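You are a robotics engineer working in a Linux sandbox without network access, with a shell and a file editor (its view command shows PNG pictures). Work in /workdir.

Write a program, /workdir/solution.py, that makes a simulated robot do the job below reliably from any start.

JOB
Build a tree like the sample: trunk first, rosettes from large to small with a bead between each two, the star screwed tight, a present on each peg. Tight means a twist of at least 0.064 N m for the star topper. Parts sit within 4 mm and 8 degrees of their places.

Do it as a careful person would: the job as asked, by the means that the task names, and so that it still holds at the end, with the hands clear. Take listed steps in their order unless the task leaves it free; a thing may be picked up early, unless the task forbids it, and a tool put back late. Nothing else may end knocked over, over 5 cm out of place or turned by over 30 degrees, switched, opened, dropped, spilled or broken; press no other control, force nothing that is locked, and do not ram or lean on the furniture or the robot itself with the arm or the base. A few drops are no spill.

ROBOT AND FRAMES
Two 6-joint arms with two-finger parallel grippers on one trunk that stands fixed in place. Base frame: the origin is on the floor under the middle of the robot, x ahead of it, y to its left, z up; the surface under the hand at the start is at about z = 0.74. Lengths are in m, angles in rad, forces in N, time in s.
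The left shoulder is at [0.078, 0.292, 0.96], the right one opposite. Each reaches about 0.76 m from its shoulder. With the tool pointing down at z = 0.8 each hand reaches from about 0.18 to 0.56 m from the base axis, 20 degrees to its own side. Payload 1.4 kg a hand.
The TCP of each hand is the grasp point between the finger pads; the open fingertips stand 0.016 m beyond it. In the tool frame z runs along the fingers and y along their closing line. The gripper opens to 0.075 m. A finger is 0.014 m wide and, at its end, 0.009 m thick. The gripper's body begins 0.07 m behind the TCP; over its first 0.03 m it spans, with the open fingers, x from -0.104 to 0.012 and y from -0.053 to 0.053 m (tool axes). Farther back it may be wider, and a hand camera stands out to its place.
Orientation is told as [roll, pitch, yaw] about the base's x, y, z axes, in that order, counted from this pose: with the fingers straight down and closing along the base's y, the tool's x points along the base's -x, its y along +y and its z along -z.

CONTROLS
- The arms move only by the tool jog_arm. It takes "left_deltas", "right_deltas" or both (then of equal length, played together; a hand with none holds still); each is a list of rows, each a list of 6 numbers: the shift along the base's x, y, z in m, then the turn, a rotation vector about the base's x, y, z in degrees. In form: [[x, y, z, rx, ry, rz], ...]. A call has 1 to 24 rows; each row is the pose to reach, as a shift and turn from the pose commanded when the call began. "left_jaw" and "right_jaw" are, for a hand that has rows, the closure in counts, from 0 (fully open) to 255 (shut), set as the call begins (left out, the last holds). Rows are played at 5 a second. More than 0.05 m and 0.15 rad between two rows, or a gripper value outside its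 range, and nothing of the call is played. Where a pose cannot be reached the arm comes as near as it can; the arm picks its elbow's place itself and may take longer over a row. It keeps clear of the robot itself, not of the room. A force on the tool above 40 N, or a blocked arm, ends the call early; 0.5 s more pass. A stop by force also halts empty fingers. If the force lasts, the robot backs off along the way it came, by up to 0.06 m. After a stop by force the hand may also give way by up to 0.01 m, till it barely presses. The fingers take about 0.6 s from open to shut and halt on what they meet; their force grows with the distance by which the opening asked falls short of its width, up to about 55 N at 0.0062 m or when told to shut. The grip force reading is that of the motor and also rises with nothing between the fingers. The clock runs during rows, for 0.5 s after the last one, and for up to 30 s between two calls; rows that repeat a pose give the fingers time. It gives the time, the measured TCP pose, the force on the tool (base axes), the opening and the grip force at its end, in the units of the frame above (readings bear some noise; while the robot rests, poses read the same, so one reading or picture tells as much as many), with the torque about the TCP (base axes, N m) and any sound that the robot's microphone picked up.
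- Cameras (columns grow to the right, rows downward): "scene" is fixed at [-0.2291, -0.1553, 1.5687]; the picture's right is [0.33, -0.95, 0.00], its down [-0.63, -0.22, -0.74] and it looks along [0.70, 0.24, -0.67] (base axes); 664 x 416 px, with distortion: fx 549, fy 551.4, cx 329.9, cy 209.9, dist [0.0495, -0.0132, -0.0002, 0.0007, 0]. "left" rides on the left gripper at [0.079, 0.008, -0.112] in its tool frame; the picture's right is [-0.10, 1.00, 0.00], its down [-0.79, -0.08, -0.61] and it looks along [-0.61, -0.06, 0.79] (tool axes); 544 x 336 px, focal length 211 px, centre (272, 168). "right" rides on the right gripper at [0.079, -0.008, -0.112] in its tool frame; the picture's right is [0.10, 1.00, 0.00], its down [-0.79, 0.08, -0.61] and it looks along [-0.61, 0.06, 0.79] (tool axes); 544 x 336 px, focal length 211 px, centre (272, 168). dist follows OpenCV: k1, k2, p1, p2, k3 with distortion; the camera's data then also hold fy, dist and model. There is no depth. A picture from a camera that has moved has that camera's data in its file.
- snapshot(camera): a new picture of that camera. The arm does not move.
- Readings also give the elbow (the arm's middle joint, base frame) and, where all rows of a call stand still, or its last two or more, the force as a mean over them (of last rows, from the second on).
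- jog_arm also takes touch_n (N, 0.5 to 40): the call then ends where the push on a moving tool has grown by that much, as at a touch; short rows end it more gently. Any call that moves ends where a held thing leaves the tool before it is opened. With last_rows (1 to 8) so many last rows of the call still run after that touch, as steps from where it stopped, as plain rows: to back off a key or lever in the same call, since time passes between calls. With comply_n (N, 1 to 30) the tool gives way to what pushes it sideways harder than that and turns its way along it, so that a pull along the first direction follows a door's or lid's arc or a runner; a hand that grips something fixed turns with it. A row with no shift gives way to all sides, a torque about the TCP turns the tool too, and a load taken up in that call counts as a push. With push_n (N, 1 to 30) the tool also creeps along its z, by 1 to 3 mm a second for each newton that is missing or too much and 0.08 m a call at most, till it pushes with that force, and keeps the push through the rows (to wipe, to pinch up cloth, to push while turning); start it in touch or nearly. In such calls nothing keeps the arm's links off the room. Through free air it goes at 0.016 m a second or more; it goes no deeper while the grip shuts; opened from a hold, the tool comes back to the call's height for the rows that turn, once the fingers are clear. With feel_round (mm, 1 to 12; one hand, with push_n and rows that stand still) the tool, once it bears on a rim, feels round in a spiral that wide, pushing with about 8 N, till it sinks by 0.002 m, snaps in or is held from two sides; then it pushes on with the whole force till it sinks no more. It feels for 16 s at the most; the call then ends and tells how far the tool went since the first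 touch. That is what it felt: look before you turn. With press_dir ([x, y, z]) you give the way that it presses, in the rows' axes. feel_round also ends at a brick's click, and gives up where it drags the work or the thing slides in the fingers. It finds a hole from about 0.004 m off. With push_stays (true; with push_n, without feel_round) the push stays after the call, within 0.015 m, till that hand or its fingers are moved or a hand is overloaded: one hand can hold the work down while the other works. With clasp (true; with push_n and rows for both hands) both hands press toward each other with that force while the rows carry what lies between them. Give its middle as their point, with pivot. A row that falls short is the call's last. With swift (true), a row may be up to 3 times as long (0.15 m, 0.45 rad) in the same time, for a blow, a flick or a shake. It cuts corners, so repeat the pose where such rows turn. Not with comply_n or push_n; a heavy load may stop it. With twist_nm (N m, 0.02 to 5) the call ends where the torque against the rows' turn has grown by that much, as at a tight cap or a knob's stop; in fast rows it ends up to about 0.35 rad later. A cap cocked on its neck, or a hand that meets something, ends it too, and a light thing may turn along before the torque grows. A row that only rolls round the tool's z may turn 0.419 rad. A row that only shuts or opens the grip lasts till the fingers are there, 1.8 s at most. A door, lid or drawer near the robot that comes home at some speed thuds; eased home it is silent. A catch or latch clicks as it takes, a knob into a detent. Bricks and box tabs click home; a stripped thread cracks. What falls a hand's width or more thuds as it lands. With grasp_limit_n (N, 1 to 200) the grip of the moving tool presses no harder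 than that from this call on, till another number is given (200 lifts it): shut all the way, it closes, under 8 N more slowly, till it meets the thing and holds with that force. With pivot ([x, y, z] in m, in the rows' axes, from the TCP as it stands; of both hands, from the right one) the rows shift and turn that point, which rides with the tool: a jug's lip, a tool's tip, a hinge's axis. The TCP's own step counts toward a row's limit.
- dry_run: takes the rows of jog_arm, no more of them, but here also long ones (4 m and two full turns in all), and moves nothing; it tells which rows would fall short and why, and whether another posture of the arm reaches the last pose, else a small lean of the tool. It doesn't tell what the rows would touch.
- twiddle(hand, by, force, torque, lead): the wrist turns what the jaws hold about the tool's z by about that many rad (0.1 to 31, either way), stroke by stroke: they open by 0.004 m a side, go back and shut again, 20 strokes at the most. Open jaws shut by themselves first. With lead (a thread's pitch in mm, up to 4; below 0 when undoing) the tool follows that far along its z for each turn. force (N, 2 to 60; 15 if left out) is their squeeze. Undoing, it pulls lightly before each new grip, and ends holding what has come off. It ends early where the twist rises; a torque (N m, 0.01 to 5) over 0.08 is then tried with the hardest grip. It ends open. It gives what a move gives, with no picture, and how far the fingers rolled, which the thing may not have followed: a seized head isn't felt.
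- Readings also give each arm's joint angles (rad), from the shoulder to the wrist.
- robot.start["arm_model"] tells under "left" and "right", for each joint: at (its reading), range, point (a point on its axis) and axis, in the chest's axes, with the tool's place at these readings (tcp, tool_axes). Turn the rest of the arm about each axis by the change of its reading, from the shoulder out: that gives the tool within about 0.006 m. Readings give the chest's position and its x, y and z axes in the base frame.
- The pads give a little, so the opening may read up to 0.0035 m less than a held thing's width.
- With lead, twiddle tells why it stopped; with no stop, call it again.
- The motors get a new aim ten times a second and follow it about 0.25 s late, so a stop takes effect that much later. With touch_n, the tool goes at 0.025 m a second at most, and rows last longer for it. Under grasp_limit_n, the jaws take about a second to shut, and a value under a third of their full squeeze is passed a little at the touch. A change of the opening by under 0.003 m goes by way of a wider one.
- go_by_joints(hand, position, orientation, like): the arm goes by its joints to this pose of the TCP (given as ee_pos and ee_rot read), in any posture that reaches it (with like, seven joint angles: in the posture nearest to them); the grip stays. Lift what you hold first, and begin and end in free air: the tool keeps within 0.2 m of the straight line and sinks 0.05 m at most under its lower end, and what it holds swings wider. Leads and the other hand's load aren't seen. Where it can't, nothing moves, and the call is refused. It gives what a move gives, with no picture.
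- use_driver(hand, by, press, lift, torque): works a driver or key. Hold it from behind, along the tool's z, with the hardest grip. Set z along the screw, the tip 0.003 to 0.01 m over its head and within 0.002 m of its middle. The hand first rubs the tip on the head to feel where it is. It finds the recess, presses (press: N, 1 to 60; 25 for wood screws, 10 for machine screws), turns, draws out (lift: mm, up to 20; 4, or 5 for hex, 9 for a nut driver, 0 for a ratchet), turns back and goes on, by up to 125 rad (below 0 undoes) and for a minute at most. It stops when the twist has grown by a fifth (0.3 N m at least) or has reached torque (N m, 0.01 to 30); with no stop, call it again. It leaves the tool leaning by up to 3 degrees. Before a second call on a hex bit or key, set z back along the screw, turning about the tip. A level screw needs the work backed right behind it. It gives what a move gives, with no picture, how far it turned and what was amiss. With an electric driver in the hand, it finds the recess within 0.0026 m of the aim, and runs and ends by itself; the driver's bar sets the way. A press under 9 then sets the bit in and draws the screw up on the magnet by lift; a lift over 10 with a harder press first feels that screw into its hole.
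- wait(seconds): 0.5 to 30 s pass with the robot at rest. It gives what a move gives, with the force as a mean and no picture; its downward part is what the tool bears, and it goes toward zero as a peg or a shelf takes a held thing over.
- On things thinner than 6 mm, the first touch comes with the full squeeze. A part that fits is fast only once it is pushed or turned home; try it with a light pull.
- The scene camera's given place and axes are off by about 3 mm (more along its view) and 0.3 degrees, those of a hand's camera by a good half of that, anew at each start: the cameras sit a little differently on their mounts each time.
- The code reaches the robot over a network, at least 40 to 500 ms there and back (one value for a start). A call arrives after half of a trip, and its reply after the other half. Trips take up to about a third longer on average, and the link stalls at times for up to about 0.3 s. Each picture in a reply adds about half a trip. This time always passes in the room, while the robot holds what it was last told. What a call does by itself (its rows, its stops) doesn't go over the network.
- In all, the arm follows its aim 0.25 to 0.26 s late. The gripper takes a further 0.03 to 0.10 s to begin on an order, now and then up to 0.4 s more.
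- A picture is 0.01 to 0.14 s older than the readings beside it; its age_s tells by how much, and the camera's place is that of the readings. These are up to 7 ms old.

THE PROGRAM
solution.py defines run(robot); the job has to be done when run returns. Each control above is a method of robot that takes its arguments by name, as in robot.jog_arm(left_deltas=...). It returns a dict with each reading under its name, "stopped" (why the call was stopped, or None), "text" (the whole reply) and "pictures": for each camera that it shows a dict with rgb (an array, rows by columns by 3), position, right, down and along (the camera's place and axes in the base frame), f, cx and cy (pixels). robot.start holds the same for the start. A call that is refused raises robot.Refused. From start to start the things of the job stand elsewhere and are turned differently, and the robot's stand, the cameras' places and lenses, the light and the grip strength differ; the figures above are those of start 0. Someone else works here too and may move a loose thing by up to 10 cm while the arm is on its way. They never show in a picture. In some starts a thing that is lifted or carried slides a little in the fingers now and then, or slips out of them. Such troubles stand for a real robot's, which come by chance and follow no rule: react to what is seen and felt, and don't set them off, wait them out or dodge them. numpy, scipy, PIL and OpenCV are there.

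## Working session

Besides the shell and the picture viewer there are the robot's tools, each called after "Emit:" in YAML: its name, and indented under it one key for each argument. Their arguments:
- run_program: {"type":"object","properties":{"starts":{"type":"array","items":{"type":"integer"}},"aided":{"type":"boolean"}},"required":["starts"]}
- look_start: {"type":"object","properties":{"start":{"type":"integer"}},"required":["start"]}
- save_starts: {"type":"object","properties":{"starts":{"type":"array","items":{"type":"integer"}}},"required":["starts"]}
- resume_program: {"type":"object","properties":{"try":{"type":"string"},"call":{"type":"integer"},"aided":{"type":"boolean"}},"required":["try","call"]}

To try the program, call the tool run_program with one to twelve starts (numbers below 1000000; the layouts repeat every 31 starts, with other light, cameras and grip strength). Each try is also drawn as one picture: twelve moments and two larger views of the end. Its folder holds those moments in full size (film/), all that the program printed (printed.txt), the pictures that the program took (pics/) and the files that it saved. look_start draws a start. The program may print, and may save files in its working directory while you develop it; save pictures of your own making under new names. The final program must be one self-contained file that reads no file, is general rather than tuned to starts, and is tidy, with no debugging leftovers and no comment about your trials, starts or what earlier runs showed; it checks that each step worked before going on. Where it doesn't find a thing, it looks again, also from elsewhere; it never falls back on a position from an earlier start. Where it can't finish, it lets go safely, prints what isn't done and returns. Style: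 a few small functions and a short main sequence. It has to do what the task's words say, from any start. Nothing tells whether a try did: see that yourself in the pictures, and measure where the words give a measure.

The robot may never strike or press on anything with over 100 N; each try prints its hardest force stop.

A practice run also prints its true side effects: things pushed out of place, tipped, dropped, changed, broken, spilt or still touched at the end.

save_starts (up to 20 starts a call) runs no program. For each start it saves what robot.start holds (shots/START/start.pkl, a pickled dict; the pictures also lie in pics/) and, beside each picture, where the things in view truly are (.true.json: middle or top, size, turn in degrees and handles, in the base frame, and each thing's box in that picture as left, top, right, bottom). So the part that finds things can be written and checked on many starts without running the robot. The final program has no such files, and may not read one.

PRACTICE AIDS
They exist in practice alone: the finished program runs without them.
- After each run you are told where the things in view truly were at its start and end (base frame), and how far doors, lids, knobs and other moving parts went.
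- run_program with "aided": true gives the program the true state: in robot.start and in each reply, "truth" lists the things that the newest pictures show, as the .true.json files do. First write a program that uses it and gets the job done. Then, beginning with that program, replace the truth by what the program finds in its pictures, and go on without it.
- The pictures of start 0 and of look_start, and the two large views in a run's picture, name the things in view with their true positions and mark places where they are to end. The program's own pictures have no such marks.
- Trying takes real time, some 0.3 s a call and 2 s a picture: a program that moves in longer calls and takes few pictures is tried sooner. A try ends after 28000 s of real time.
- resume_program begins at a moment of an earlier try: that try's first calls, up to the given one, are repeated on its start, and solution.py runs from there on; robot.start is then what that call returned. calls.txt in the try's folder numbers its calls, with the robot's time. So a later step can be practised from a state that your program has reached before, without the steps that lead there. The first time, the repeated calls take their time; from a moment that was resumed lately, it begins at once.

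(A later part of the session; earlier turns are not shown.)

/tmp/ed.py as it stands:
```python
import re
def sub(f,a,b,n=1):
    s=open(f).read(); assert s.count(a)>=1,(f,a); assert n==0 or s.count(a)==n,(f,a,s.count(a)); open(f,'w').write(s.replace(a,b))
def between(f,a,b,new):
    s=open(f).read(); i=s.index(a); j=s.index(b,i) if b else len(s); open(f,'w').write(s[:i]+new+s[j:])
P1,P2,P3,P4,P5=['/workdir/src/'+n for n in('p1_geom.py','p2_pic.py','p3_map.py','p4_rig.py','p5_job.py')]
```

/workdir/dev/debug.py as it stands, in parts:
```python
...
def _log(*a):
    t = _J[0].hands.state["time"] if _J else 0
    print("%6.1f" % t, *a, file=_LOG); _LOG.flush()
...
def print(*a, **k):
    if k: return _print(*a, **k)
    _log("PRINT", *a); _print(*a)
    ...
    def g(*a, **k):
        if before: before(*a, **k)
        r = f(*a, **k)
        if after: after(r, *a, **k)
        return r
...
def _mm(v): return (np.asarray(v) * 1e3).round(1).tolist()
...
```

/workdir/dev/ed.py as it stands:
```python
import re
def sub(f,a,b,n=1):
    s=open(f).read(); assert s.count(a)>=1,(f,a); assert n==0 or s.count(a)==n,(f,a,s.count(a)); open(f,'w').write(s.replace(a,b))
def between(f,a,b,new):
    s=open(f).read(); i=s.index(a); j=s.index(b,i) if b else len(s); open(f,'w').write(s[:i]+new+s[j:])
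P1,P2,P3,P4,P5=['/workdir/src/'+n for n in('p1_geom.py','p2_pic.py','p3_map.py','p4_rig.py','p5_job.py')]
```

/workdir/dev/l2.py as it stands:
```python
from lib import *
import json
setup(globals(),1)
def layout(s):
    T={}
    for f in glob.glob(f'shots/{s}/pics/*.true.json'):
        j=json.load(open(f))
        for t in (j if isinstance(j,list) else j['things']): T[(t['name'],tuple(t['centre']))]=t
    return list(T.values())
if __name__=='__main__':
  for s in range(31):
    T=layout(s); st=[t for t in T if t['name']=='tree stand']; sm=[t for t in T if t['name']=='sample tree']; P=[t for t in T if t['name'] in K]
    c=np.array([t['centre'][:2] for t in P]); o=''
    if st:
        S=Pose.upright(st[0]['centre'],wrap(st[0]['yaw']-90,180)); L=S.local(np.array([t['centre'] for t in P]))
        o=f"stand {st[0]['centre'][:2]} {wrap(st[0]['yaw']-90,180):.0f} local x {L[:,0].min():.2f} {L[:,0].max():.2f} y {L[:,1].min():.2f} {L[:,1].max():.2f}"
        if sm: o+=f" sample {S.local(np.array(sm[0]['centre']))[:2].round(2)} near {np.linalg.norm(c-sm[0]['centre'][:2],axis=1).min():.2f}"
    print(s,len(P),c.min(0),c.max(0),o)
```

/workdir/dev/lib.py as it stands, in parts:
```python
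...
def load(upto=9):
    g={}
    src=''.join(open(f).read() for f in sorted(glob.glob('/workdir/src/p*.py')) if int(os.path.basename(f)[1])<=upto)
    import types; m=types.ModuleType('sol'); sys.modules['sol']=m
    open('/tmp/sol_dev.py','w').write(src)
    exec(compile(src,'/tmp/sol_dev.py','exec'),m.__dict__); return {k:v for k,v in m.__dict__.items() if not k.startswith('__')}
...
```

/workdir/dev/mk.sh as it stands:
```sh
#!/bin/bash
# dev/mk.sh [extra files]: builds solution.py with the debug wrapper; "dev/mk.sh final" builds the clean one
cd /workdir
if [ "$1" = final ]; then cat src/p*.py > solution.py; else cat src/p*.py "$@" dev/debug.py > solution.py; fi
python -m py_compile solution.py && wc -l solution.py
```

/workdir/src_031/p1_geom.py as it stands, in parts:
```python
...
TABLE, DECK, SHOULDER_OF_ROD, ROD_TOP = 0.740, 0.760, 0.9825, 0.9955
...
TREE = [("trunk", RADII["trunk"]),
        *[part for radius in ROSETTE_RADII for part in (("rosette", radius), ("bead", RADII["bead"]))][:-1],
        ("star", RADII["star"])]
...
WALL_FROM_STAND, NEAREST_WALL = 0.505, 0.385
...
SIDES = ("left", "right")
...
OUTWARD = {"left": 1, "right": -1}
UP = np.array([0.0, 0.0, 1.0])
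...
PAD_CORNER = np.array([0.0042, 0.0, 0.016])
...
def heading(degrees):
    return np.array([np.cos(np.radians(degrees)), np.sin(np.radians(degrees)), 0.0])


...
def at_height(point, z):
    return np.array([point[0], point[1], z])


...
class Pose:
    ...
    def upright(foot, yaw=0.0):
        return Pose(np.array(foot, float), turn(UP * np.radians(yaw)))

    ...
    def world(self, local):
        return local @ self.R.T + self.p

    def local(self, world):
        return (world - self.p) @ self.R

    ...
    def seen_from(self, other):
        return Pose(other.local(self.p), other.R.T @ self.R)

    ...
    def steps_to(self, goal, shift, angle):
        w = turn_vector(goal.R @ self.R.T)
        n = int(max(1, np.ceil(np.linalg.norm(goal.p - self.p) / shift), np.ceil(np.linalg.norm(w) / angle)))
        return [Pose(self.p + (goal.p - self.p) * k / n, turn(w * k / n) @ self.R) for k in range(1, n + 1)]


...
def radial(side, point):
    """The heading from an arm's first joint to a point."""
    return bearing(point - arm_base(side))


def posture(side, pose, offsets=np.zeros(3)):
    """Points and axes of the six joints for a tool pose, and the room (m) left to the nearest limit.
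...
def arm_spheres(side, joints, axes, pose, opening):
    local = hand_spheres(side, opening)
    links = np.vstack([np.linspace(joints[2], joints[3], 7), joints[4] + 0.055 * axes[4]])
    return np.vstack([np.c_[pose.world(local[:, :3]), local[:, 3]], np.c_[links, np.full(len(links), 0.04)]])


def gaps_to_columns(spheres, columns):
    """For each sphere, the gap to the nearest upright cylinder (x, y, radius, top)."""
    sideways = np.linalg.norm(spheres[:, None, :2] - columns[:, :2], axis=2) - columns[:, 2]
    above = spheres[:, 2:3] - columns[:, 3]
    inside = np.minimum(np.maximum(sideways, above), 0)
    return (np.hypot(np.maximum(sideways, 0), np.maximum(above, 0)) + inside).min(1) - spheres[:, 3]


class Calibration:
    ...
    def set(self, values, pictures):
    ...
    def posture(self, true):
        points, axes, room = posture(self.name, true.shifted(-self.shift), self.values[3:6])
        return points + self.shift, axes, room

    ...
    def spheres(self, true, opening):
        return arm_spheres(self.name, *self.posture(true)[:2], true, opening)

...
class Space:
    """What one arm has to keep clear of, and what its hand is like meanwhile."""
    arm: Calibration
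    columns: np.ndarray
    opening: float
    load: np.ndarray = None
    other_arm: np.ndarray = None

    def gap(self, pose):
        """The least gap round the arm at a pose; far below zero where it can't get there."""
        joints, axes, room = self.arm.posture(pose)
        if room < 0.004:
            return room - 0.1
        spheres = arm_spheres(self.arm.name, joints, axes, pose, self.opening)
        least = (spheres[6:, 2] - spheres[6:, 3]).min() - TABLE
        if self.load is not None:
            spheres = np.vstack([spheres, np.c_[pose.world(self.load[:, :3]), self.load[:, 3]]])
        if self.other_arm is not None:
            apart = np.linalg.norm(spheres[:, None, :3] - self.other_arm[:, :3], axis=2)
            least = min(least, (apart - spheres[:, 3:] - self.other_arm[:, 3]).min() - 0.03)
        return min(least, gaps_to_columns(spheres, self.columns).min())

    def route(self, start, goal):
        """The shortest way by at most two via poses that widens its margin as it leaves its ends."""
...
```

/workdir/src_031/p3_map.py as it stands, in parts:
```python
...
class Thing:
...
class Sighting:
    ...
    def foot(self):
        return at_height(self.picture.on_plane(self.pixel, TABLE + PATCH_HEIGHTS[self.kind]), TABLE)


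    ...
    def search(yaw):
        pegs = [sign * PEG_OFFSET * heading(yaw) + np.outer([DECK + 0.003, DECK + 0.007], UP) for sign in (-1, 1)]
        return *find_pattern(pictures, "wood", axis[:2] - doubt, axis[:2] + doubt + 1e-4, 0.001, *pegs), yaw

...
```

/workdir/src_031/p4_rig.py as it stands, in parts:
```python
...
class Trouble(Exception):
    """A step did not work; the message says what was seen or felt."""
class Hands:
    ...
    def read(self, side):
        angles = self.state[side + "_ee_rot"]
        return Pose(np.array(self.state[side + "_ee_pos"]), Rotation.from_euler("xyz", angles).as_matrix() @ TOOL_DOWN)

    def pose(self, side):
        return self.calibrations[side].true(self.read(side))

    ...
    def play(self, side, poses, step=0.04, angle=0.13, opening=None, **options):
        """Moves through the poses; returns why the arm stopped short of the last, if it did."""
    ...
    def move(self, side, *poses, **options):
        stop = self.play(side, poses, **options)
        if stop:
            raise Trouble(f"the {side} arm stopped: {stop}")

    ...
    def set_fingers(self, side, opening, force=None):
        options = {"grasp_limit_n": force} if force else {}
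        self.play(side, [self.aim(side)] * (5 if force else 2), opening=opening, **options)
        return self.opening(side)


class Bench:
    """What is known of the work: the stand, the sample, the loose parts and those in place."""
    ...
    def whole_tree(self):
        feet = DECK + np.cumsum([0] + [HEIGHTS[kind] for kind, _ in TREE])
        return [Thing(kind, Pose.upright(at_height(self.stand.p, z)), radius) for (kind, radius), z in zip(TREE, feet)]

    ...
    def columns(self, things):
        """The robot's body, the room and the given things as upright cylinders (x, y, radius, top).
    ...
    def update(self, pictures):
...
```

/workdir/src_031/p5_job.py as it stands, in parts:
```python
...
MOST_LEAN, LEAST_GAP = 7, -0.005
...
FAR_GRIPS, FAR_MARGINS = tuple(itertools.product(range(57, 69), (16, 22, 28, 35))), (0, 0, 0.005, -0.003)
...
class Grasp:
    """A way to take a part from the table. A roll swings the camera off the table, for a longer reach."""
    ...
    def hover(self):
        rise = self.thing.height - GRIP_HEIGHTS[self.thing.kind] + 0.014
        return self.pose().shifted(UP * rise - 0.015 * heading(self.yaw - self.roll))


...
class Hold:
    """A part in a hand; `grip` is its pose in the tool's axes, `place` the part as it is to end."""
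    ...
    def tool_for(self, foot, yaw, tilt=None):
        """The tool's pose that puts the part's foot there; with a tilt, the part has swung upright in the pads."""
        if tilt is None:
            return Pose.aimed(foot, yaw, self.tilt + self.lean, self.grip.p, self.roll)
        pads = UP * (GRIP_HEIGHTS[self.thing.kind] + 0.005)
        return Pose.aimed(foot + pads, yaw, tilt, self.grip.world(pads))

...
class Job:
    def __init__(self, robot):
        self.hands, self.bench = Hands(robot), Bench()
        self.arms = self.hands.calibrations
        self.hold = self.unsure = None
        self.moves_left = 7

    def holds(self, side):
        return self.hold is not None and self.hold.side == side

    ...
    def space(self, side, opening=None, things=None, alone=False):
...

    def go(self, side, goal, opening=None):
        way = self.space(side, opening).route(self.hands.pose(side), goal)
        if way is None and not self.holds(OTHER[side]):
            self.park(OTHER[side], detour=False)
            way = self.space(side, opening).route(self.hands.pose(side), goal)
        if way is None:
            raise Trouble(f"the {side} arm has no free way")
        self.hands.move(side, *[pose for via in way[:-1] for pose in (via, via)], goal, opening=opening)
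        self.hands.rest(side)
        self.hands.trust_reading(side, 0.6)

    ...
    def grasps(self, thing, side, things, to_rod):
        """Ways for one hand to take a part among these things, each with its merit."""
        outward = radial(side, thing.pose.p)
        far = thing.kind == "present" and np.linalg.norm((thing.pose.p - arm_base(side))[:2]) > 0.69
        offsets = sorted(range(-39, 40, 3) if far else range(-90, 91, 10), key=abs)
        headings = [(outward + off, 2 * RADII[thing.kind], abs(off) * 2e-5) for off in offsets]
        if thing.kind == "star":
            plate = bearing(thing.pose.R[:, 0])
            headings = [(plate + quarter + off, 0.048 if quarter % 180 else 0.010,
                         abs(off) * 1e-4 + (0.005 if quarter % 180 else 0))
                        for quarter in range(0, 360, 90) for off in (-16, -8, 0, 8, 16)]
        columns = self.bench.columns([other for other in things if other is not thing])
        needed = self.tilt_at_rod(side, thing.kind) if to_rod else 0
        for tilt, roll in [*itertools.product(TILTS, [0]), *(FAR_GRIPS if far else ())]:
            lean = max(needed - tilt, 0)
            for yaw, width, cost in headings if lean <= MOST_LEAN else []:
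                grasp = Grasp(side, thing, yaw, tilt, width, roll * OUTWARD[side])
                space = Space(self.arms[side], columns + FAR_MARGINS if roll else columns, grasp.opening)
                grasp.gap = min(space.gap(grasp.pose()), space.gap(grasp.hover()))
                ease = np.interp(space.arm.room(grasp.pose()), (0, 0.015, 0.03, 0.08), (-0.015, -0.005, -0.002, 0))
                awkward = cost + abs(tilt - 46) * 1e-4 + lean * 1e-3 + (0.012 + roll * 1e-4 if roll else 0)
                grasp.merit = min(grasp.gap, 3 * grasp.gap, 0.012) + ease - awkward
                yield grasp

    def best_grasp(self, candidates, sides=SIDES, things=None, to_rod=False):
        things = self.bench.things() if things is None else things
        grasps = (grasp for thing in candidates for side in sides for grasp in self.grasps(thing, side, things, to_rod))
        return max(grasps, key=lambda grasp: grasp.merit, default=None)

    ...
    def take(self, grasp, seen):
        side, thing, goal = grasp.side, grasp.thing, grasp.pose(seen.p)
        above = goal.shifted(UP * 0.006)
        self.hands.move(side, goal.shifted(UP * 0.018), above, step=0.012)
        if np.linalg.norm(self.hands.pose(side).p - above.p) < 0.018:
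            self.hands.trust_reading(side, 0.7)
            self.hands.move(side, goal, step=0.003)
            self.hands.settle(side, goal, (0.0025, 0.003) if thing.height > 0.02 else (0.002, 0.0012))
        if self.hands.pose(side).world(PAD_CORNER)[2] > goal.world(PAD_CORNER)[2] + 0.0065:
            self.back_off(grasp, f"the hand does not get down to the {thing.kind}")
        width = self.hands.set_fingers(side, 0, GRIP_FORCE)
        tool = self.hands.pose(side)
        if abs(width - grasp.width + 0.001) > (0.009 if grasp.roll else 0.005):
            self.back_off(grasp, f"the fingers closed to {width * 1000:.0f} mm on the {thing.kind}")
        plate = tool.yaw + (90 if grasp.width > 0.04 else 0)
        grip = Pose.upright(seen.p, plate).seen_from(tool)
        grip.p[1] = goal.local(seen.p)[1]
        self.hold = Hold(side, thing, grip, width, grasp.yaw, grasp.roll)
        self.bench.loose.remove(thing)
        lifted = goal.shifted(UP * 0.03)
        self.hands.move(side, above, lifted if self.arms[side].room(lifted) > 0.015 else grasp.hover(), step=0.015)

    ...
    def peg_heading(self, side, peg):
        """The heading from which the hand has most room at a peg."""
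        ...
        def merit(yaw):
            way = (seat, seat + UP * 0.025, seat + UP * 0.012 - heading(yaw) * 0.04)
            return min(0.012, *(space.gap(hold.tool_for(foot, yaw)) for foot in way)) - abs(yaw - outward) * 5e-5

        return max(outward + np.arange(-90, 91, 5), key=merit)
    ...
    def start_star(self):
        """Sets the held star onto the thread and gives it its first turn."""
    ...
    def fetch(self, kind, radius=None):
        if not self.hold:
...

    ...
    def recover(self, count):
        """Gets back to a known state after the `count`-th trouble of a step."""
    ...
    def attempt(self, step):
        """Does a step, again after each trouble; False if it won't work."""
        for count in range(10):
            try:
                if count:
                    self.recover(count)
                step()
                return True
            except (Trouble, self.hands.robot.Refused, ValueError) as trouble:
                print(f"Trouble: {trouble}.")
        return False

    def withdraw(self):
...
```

View /workdir/dev/a.png

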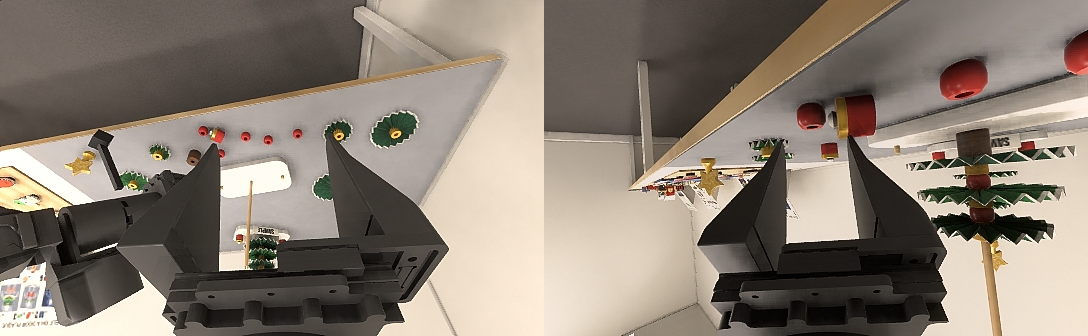

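```bash
cd /workdir; cat > dev/x7.py <<'EOF'
"peg heading: gap and room by heading and tilt"
import sys; sys.path.insert(0,'/workdir/dev')
from lib import *
from l2 import layout
G=load(); globals().update(G)
for n in map(int,sys.argv[1:]):
    T=layout(n); S=pickle.load(open(f'/workdir/shots/{n}/start.pkl','rb'))
    class R: start=S
    J=Job(R); B=J.bench; st=[t for t in T if t['name']=='tree stand'][0]
    B.stand=Pose.upright(at_height(st['centre'],ROD_TOP),st['yaw']-8); B.sample=B.stand.p+[.33,0,0]; B.wall=B.stand.p[1]+WALL_FROM_STAND
    B.placed=B.whole_tree()
    for side in SIDES:
        peg=B.peg(side); seat=at_height(peg.p,DECK); out=radial(side,peg.p)
        for tilt in (47,53):
            t=Thing('present',Pose.upright([.5,0,TABLE]),.014); g=Grasp(side,t,0,tilt,.028)
            J.hold=h=Hold(side,t,t.pose.seen_from(g.pose()),.027,0,0)
            sp=J.space(side,.041,alone=True); sp.load=None; row=[]
            for off in range(0,81,10):
                yaw=out-off*OUTWARD[side]; way=[h.tool_for(f,yaw) for f in (seat,seat+UP*.025,seat+UP*.012-heading(yaw)*.04)]
                row.append('%d:%.0f/%.0f'%(off,max(-99,min(map(sp.gap,way))*1e3),min(map(sp.arm.room,way))*1e3))
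            print(n,side[0],tilt,'chosen %.0f'%(J.peg_heading(side,peg)-out),*row)
EOF
OMP_NUM_THREADS=1 python dev/x7.py 5 6 14; grep -h "offset.*top-pin" runs/0{29,30,31}_start*/log.txt | wc -l; for f in runs/0{29,30,31}_start*/log.txt; do awk '/TAKE present/{p=1} /TAKE (tr|be|ro|st)/{p=0} p&&/offset/{printf "%s ", $0}' $f | grep -o "top-pin \[[^]]*\]" | tr -d '[],' | awk -v f=$f '{d=sqrt($2*$2+$3*$3); if(d>m)m=d} END{printf "%.0f ", m}'; done
```

```text
5 l 47 chosen -60 0:-12/93 10:-9/90 20:-5/83 30:-3/71 40:1/55 50:5/33 60:8/8 70:-99/-21 80:-99/-57
5 l 53 chosen -60 0:-11/115 10:-7/113 20:-5/105 30:-2/91 40:2/72 50:5/48 60:9/18 70:-99/-17 80:-99/-61
5 r 47 chosen 60 0:-8/96 10:-5/93 20:-2/86 30:1/74 40:5/57 50:9/36 60:13/11 70:-99/-18 80:-99/-54
5 r 53 chosen 60 0:-7/118 10:-5/116 20:-2/107 30:2/94 40:5/75 50:9/51 60:13/21 70:-99/-14 80:-99/-58
6 l 47 chosen -55 0:-10/81 10:-6/79 20:-3/72 30:-0/60 40:3/43 50:7/22 60:-99/-3 70:-99/-32 80:-99/-68
6 l 53 chosen -60 0:-9/104 10:-6/101 20:-3/93 30:1/80 40:4/61 50:8/37 60:12/7 70:-99/-28 80:-99/-71
6 r 47 chosen 65 0:-10/174 10:-6/177 20:-4/177 30:-1/156 40:3/137 50:7/122 60:11/99 70:13/69 80:10/31
6 r 53 chosen 65 0:-9/141 10:-6/145 20:-3/158 30:0/146 40:4/124 50:7/107 60:11/96 70:14/69 80:10/26
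14 l 47 chosen -70 0:-12/122 10:-8/119 20:-5/112 30:-2/100 40:1/83 50:5/62 60:9/36 70:13/7 80:-99/-30
14 l 53 chosen -65 0:-11/144 10:-7/142 20:-4/133 30:-1/120 40:2/101 50:6/76 60:10/46 70:14/10 80:-99/-34
14 r 47 chosen 55 0:-7/174 10:-4/177 20:-1/177 30:2/156 40:6/137 50:10/122 60:14/98 70:10/68 80:6/31
14 r 53 chosen 55 0:-6/141 10:-4/146 20:-1/158 30:3/146 40:7/124 50:11/107 60:15/96 70:11/68 80:7/25
832
6 0 6 5 5 3 5 4 6 4 11 6 6 5 5 2 7 3 6 5 3 4 7 3 15 4 5 4 5 4 6 4 5 4 3 5 
```

```bash
cd /workdir; cat > dev/x8.py <<'EOF'
"rolled grasps: where the hand ended against its goal, and which spheres are nearest"
import sys,re,glob; sys.path.insert(0,'/workdir/dev')
from lib import *
G=load(); globals().update(G)
for f in sorted(glob.glob('/workdir/runs/02[6-9]_start*/log.txt')+glob.glob('/workdir/runs/03*_start*/log.txt')):
    L=open(f).read().split('\n')
    for i,l in enumerate(L):
        m=re.search(r'TAKE present r14 (\w+) yaw(\S+) tilt (\d+) roll (-?[1-9]\d*) gap (\S+) room (\S+) (\[.*\])',l)
        if not m: continue
        side,off,tilt,roll,seen=m[1],float(m[2]),int(m[3]),int(m[4]),np.array(eval(m[7]))/1e3
        yaw=radial(side,seen)+off; g=Grasp(side,Thing('present',Pose.upright(seen),.014),yaw,tilt,.028,roll); goal=g.pose().world(PAD_CORNER)
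        prev=None
        for k in L[i+1:i+40]:
            mm=re.search(r'play \d+ . at (\[.*?\]) yt (\S+) (\S+) lag .* w (\S+) F (\[.*?\])',k)
            if 'PRINT' in k: w='trouble'; break
            if mm and float(mm[4])<35: w=mm[4]; break
            if mm: prev=mm
        d=np.array(eval(prev[1]))/1e3-goal
        sv=[re.search(r'SURVEY \d+ \w+ (\[.*?\]) yaw (\S+)',x) for x in L[:i] if 'SURVEY' in x][-1]
        B=Bench(); B.stand=Pose.upright(np.array(eval(sv[1]))/1e3,float(sv[2])); B.sample=B.stand.p+[.33,0,0]; B.wall=1
        j,a,_=posture(side,g.pose()); S=arm_spheres(side,j,a,g.pose(),g.opening); gp=gaps_to_columns(S,B.columns([])); tb=S[:,2]-S[:,3]-TABLE; tb[:6]=1
        print(f.split('/')[3],off,tilt,roll,'gap',m[5],'room',m[6],'ahead %.1f aside %.1f up %.1f'%(d@heading(yaw)*1e3,d@heading(yaw+90)*1e3,d[2]*1e3),'w',w,'F',prev[5],'deck',[(int(k),round(gp[k]*1e3)) for k in gp.argsort()[:2]],'table',[(int(k),round(tb[k]*1e3)) for k in tb.argsort()[:1]],'seen z %.1f'%(seen[2]*1e3))
EOF
OMP_NUM_THREADS=1 python dev/x8.py
```

```text
027_start129 -21.0 62 35 gap -0 room 12 ahead 8.0 aside -16.2 up 5.8 w 0.0 F [3.7, 0.0, 6.7] deck [(37, -2), (4, 0)] table [(37, 7)] seen z 739.5
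027_start36 -20.0 62 28 gap 0 room 14 ahead 3.5 aside -15.2 up 0.3 w 0.0 F [0.2, 1.5, 6.3] deck [(37, -8), (22, 1)] table [(37, 6)] seen z 743.6
027_start98 9.0 61 -22 gap 1 room 2 ahead -1.0 aside -5.2 up 0.5 w 28.4 F [-3.6, -4.7, 2.2] deck [(37, -2), (5, 2)] table [(37, 0)] seen z 738.6
028_start129 12.0 62 -22 gap -1 room 3 ahead 0.7 aside -0.1 up 0.8 w 28.6 F [-0.5, -0.2, 0.1] deck [(5, 4), (37, 4)] table [(37, -2)] seen z 739.6
028_start36 15.0 62 -22 gap -1 room 3 ahead 1.0 aside 0.2 up 1.5 w 28.7 F [0.0, -0.9, 0.2] deck [(5, 5), (21, 8)] table [(37, 1)] seen z 741.9
028_start5 18.0 61 -22 gap 0 room 1 ahead 0.8 aside 0.1 up 1.2 w 27.6 F [0.3, 0.6, -0.2] deck [(5, 4), (21, 10)] table [(37, 1)] seen z 740.1
028_start98 12.0 63 -22 gap -4 room 4 ahead 1.2 aside -0.6 up 2.8 w 28.5 F [0.0, -0.1, 0.3] deck [(37, 2), (5, 3)] table [(37, -4)] seen z 740.3
029_start76 9.0 66 -35 gap -3 room 19 ahead 1.0 aside -4.5 up 3.8 w 22.4 F [0.9, -0.9, 3.0] deck [(0, 6), (2, 14)] table [(37, -8)] seen z 735.1
031_start191 12.0 63 -22 gap -4 room 4 ahead 1.0 aside -0.7 up 1.4 w 28.5 F [0.6, -0.2, -0.6] deck [(5, 2), (37, 4)] table [(37, -4)] seen z 739.8
031_start222 12.0 63 -28 gap -5 room 7 ahead 1.3 aside -6.0 up 5.7 w 22.5 F [3.6, -1.8, 1.6] deck [(5, -1), (21, 5)] table [(37, -1)] seen z 739.4
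```

```bash
cd /workdir; cat > dev/x9.py <<'EOF'
"plain grasps: miss against the goal just before closing"
import sys,re,glob; sys.path.insert(0,'/workdir/dev')
from lib import *
G=load(); globals().update(G); D=[]
for f in sorted(glob.glob('/workdir/runs/029_start*/log.txt')+glob.glob('/workdir/runs/03*_start*/log.txt')):
    L=open(f).read().split('\n')
    for i,l in enumerate(L):
        m=re.search(r'TAKE (\w+) r\d+ (\w+) yaw(\S+) tilt (\d+) roll 0 gap (\S+) room (\S+) (\[.*\])',l)
        if not m: continue
        seen=np.array(eval(m[7]))/1e3; yaw=radial(m[2],seen)+float(m[3]); g=Grasp(m[2],Thing(m[1],Pose.upright(seen),.014),yaw,int(m[4]),.028); goal=g.pose().world(PAD_CORNER)
        prev=None; w0=None
        for k in L[i+1:i+40]:
            mm=re.search(r'play \d+ . at (\[.*?\]) yt (\S+) (\S+) lag .* w (\S+) F (\[.*?\])',k)
            if 'PRINT' in k: w='trouble'; break
            if mm and w0 is None: w0=float(mm[4])
            if mm and float(mm[4])<w0-6: w=mm[4]; break
            if mm: prev=mm
        d=(np.array(eval(prev[1]))/1e3-goal)*1e3; D.append(np.linalg.norm(d))
        if D[-1]>4: print(f.split('/')[3],m[1],m[4],'gap',m[5],'room',m[6],d.round(1),w,prev[5])
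print(len(D),np.percentile(D,[50,90,99]))
EOF
OMP_NUM_THREADS=1 python dev/x9.py
```

```text
029_start160 present 56 gap -4 room 24 [ 0.7 -0.8  7.4] 0.1 [-5.2, 1.1, 14.1]
029_start184 present 50 gap 6 room 11 [ 3.  -1.9  5.8] 26.7 [0.9, -0.6, 1.2]
030_start192 present 47 gap 10 room 16 [-3.   0.6 -3.3] 27.0 [-1.5, -1.3, -0.1]
031_start207 present 44 gap 13 room 24 [-10.4  -2.9  38. ] trouble [-0.5, -0.1, 0.5]
031_start222 bead 50 gap 11 room 144 [-11.7  10.3  25. ] trouble [1.3, -0.4, -0.5]
031_start222 bead 50 gap 11 room 145 [-9.7 10.4 17.2] trouble [2.5, -2.1, 5.5]
031_start223 present 47 gap 10 room 15 [-2.4  1.5 -4. ] 26.9 [-3.6, -2.0, -0.1]
556 [1.1538 2.1312 4.6592]
```

```bash
cd /workdir; n=$(grep -n "does not get down" runs/031_start207/log.txt | head -1 | cut -d: -f1); sed -n "$((n-16)),$((n))p" runs/031_start207/log.txt | grep -v locate | cut -c1-135 | sed 's/  */ /g'; grep "TAKE pres" runs/031_start207/log.txt; grep "stroke\|FOUND" runs/031_start206/log.txt | sed 's/.(.tree., //; s/(.star.*//; s/stroke//; s/plate//; s/  */ /g' | cut -c1-120 | awk 'NR%2==1 || NR>20'
```

```text
 19.4 SURVEY 7 True [540.2, -79.1, 995.5] yaw 94.0 [('be', 11, 431, -52), ('be', 11, 497, 60), ('be', 11, 385, -52), ('pr', 14, 660, -
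 53.4 play 20 r at [656.9, -93.6, 807.5] yt 19 44 lag [-0.1, -1.4, 3.6] w 50.0 F [-4.1, -1.3, -0.1] Tz 0.04 
 54.6 play 21 r at [656.9, -93.3, 807.8] yt 19 44 lag [-0.0, -1.2, 3.9] w 50.0 F [-1.8, 0.2, 1.1] Tz -0.04 
 56.0 play 23 r at [650.2, -95.5, 786.6] yt 19 44 lag [2.7, -0.0, 2.7] w 50.0 F [1.2, 0.8, 0.6] Tz -0.03 
 57.2 play 24 r at [650.1, -95.6, 786.5] yt 19 44 lag [2.6, -0.1, 2.5] w 50.0 F [0.5, 0.0, 0.3] Tz 0.01 
 57.2 standing present [7, 8] [1.1, 3.1, -1.7]
 57.2 TAKE present r14 right yaw-0 tilt 44 roll 0 gap 13 room 24 [660.8, -88.2, 738.3] call 25
 58.8 play 26 r at [676.8, -87.7, 785.3] yt 19 47 lag [13.4, -0.4, 26.1] w 50.0 F [-3.3, -1.1, 2.3] Tz 0.05 
 59.8 play 27 r at [676.9, -88.1, 785.4] yt 19 47 lag [13.5, -0.8, 26.2] w 50.0 F [-1.4, -1.2, 0.7] Tz 0.02 
 60.8 play 28 r at [645.1, -93.9, 770.5] yt 19 43 lag [-3.2, -1.2, -13.2] w 50.0 F [3.3, 1.8, -0.6] Tz -0.01 
 61.6 play 29 r at [652.3, -90.4, 790.3] yt 19 45 lag [3.5, 2.0, 6.0] w 50.0 F [-0.5, -0.1, 0.5] Tz 0.0 
 61.6 PRINT Trouble: the hand does not get down to the present.
  57.2 TAKE present r14 right yaw-0 tilt 44 roll 0 gap 13 room 24 [660.8, -88.2, 738.3] call 25
 107.5 TAKE present r14 right yaw+10 tilt 44 roll 0 gap 16 room 23 [659.5, -87.8, 738.5] call 54
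1177.2 TAKE present r14 right yaw+0 tilt 47 roll 0 gap 30 room 180 [542.0, -378.0, 739.0] call 657
1219.6 TAKE present r14 left yaw-20 tilt 53 roll 0 gap 7 room 13 [661.3, -34.2, 740.7] call 688
 720.3 FOUND STAR left [-0.4, 0.6, -2.8]
 751.5 False 15 w 48 Tz 0.01 strain [0.8, 0.7] drift [1.0, 0.8] [0.477, 0.053, 0.868], -84.0, 0), 
 787.6 False 16 w 48 Tz 0.0 strain [2.1, 2.9] drift [0.9, 1.5] [0.479, 0.057, 0.868], -86.0, 0), 
 813.2 False -75 w 10 Tz 0.02 strain [-1.2, -2.3] drift [2.4, 3.6] [0.48, 0.057, 0.868], -86.0, 0), 
 848.7 False -75 w 9 Tz 0.05 strain [-0.9, 0.6] drift [1.4, 1.8] [0.48, 0.059, 0.868], -86.0, 0), 
 883.5 False -75 w 10 Tz 0.05 strain [-0.9, -0.0] drift [1.0, 3.8] [0.479, 0.06, 0.868], -86.0, 0), 
 905.8 False 16 w 48 Tz 0.02 strain [0.2, -1.7] drift [0.4, 3.8] [0.48, 0.061, 0.868], -86.0, 0), 
 940.9 False 16 w 48 Tz 0.02 strain [0.3, -0.3] drift [0.8, 2.2] [0.48, 0.061, 0.868], -87.0, 0), 
 976.5 False 16 w 48 Tz 0.09 strain [-0.2, 0.8] drift [1.1, 2.5] [0.48, 0.062, 0.868], -86.0, 0), 
1011.1 False 16 w 48 Tz 0.08 strain [1.3, 1.9] drift [0.5, 3.5] [0.482, 0.063, 0.868], -88.0, 0), 
1044.9 False 16 w 48 Tz 0.01 strain [1.9, 3.3] drift [2.4, 6.2] [0.484, 0.065, 0.868], -90.0, 0), 
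1053.2 FOUND STAR left [7.7, 11.9, -7.0]
1070.3 False -75 w 10 Tz 0.04 strain [-2.5, -4.3] drift [3.7, 8.6] [0.485, 0.066, 0.868], -90.0, 0), 
1078.6 FOUND STAR left [7.4, 11.4, -8.2]
1091.8 False 17 w 48 Tz 0.0 strain [-1.3, -1.4] drift [1.9, 5.5] [0.485, 0.066, 0.868], -90.0, 0), 
1108.9 False -73 w 10 Tz 0.06 strain [-0.3, 0.3] drift [1.1, 4.6] [0.484, 0.066, 0.868], -89.0, 0), 
1125.0 False 17 w 48 Tz 0.04 strain [-0.3, -0.3] drift [0.9, 4.8] [0.484, 0.066, 0.868], -89.0, 0), 
1145.5 False -74 w 10 Tz 0.03 strain [0.0, -1.1] drift [0.7, 4.6] [0.484, 0.067, 0.868], -89.0, 0), 
1161.1 True 32 w 48 Tz -0.09 strain [0.0, 0.0] drift [0.7, 3.8] [0.487, 0.069, 0.868], -91.0, 0), 
1171.3 True 31 w 48 Tz -0.12 strain [0.0, 0.0] drift [0.7, 3.8] [0.486, 0.069, 0.868], -94.0, 0), 
```

```bash
cd /workdir; python - <<'EOF'
import sys; sys.path.insert(0,'/tmp')
from ed import *
sub(P1,'''    other_arm: np.ndarray = None
''','''    other_arm: np.ndarray = None
    table: float = TABLE
''')
sub(P1,"(spheres[6:, 2] - spheres[6:, 3]).min() - TABLE","(spheres[6:, 2] - spheres[6:, 3]).min() - self.table")
sub(P5,'''        self.moves_left = 7
''','''        self.moves_left, self.troubled = 7, []
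''')
sub(P5,'''    def go(self, side, goal''','''    def troubles_at(self, pose):
        return sum(np.linalg.norm(pose.p - bad.p) < 0.06 and np.linalg.norm(pose.R - bad.R) < 0.15
                   for bad in self.troubled)

    def ease(self, side, pose):
        """Counted like a gap: a pose is worth less near the arm's limits, and where there has been trouble."""
        room = self.arms[side].room(pose)
        return np.interp(room, (0, 0.015, 0.03, 0.08), (-0.015, -0.005, -0.002, 0)) - 0.003 * self.troubles_at(pose)

    def go(self, side, goal''')
between(P5,'''            lean = max(needed - tilt, 0)''','''    def best_grasp''','''            lean = max(needed - tilt, 0)
            for yaw, width, cost in headings if lean <= MOST_LEAN else []:
                grasp = Grasp(side, thing, yaw, tilt, width, roll * OUTWARD[side])
                space = Space(self.arms[side], columns, grasp.opening)
                if roll:
                    space.columns, space.table = columns + FAR_MARGINS, TABLE + FAR_MARGINS[-1]
                grasp.gap = min(space.gap(grasp.pose()), space.gap(grasp.hover()))
                awkward = cost + abs(tilt - 46) * 1e-4 + lean * 1e-3 + (0.012 + roll * 1e-4 if roll else 0)
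                grasp.merit = min(grasp.gap, 3 * grasp.gap, 0.012) + self.ease(side, grasp.pose()) - awkward
                yield grasp

''')
sub(P5,'''        if self.hands.pose(side).world(PAD_CORNER)[2] > goal.world(PAD_CORNER)[2] + 0.0065:
''','''        miss = self.hands.pose(side).world(PAD_CORNER)[2] - goal.world(PAD_CORNER)[2]
        if miss > (0.0035 + 0.0015 * self.troubles_at(goal) if grasp.roll else 0.0065):
''')
sub(P5,'''            way = (seat, seat + UP * 0.025, seat + UP * 0.012 - heading(yaw) * 0.04)
            return min(0.012, *(space.gap(hold.tool_for(foot, yaw)) for foot in way)) - abs(yaw - outward) * 5e-5
''','''            way = [hold.tool_for(seat + shift, yaw) for shift in (UP * 0.025, 0, UP * 0.012 - heading(yaw) * 0.04)]
            return min(0.012, *map(space.gap, way)) + self.ease(side, way[0]) - abs(yaw - outward) * 5e-5
''')
sub(P5,'''                print(f"Trouble: {trouble}.")
''','''                print(f"Trouble: {trouble}.")
                self.troubled += map(self.hands.pose, SIDES)
''')
EOF
dev/mk.sh; OMP_NUM_THREADS=1 python dev/x7.py 5 6 14 18 21 25| cut -c1-22 | paste -sd' '
```

```text
1728 solution.py
5 l 47 chosen -50 0:-1 5 l 53 chosen -55 0:-1 5 r 47 chosen 55 0:-8/ 5 r 53 chosen 55 0:-7/ 6 l 47 chosen -45 0:-1 6 l 53 chosen -50 0:-9 6 r 47 chosen 65 0:-10 6 r 53 chosen 65 0:-9/ 14 l 47 chosen -60 0:- 14 l 53 chosen -65 0:- 14 r 47 chosen 55 0:-7 14 r 53 chosen 55 0:-6 18 l 47 chosen -50 0:- 18 l 53 chosen -55 0:- 18 r 47 chosen 60 0:-9 18 r 53 chosen 60 0:-7 21 l 47 chosen -60 0:- 21 l 53 chosen -55 0:- 21 r 47 chosen 65 0:-1 21 r 53 chosen 65 0:-1 25 l 47 chosen -55 0:- 25 l 53 chosen -50 0:- 25 r 47 chosen 70 0:-1 25 r 53 chosen 70 0:-1
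```

```bash
cd /workdir; cat > dev/x10.py <<'EOF'


# experiment: let each part fall once, at a random point of its way
_rng = np.random.default_rng(); _dropped = set(); _go = Job.go
def _dropping_go(self, side, goal, opening=None):
    hold, n = self.hold, len(self.bench.placed)
    if self.holds(side) and hold.place is not None and self.bench.stand.p[0] < 0.6 and n not in _dropped and (n == 0 or _rng.random() < .6):
        _dropped.add(n)
        poses = [self.hands.pose(side)]
        for via in self.space(side).route(poses[0], goal) or []:
            poses += poses[-1].steps_to(via, 0.01, 0.1)
        k = _rng.integers(len(poses))
        self.hands.move(side, *poses[:k + 1:4], poses[k])
        _log("DROP", hold.thing.kind, n, "share %.2f" % (k / len(poses)), _mm(self.foot()), "from stand", _mm(self.bench.stand.local(self.foot())[:2]))
        self.hands.play(side, [poses[k]] * 3, opening=hold.width + 0.01)
        self.hands.set_fingers(side, 0)
        raise Trouble("drop")
    _dropped.add(n) if self.holds(side) and hold.place is not None else None
    return _go(self, side, goal, opening)
Job.go = _dropping_go
_screw = Job.screw_star
def _short_screw(self):
    if self.bench.stand.p[0] > 0.6: return _screw(self)
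    if len(self.bench.tree) < len(TREE):
        self.fetch("star"); self.start_star()
    self.unsure = None
Job.screw_star = _short_screw
def _few_attempts(self, step):
    for count in range(10 if self.bench.stand and self.bench.stand.p[0] > 0.6 else 4):
        try:
            if count: self.recover(count)
            step(); return True
        except Trouble as trouble:
            (_log if str(trouble) == "drop" else print)(f"T: {trouble}."); self.troubled += map(self.hands.pose, SIDES)
    return False
Job.attempt = _few_attempts
EOF
dev/mk.sh dev/x10.py; cp -r src src_032
```

```text
1764 solution.py
```

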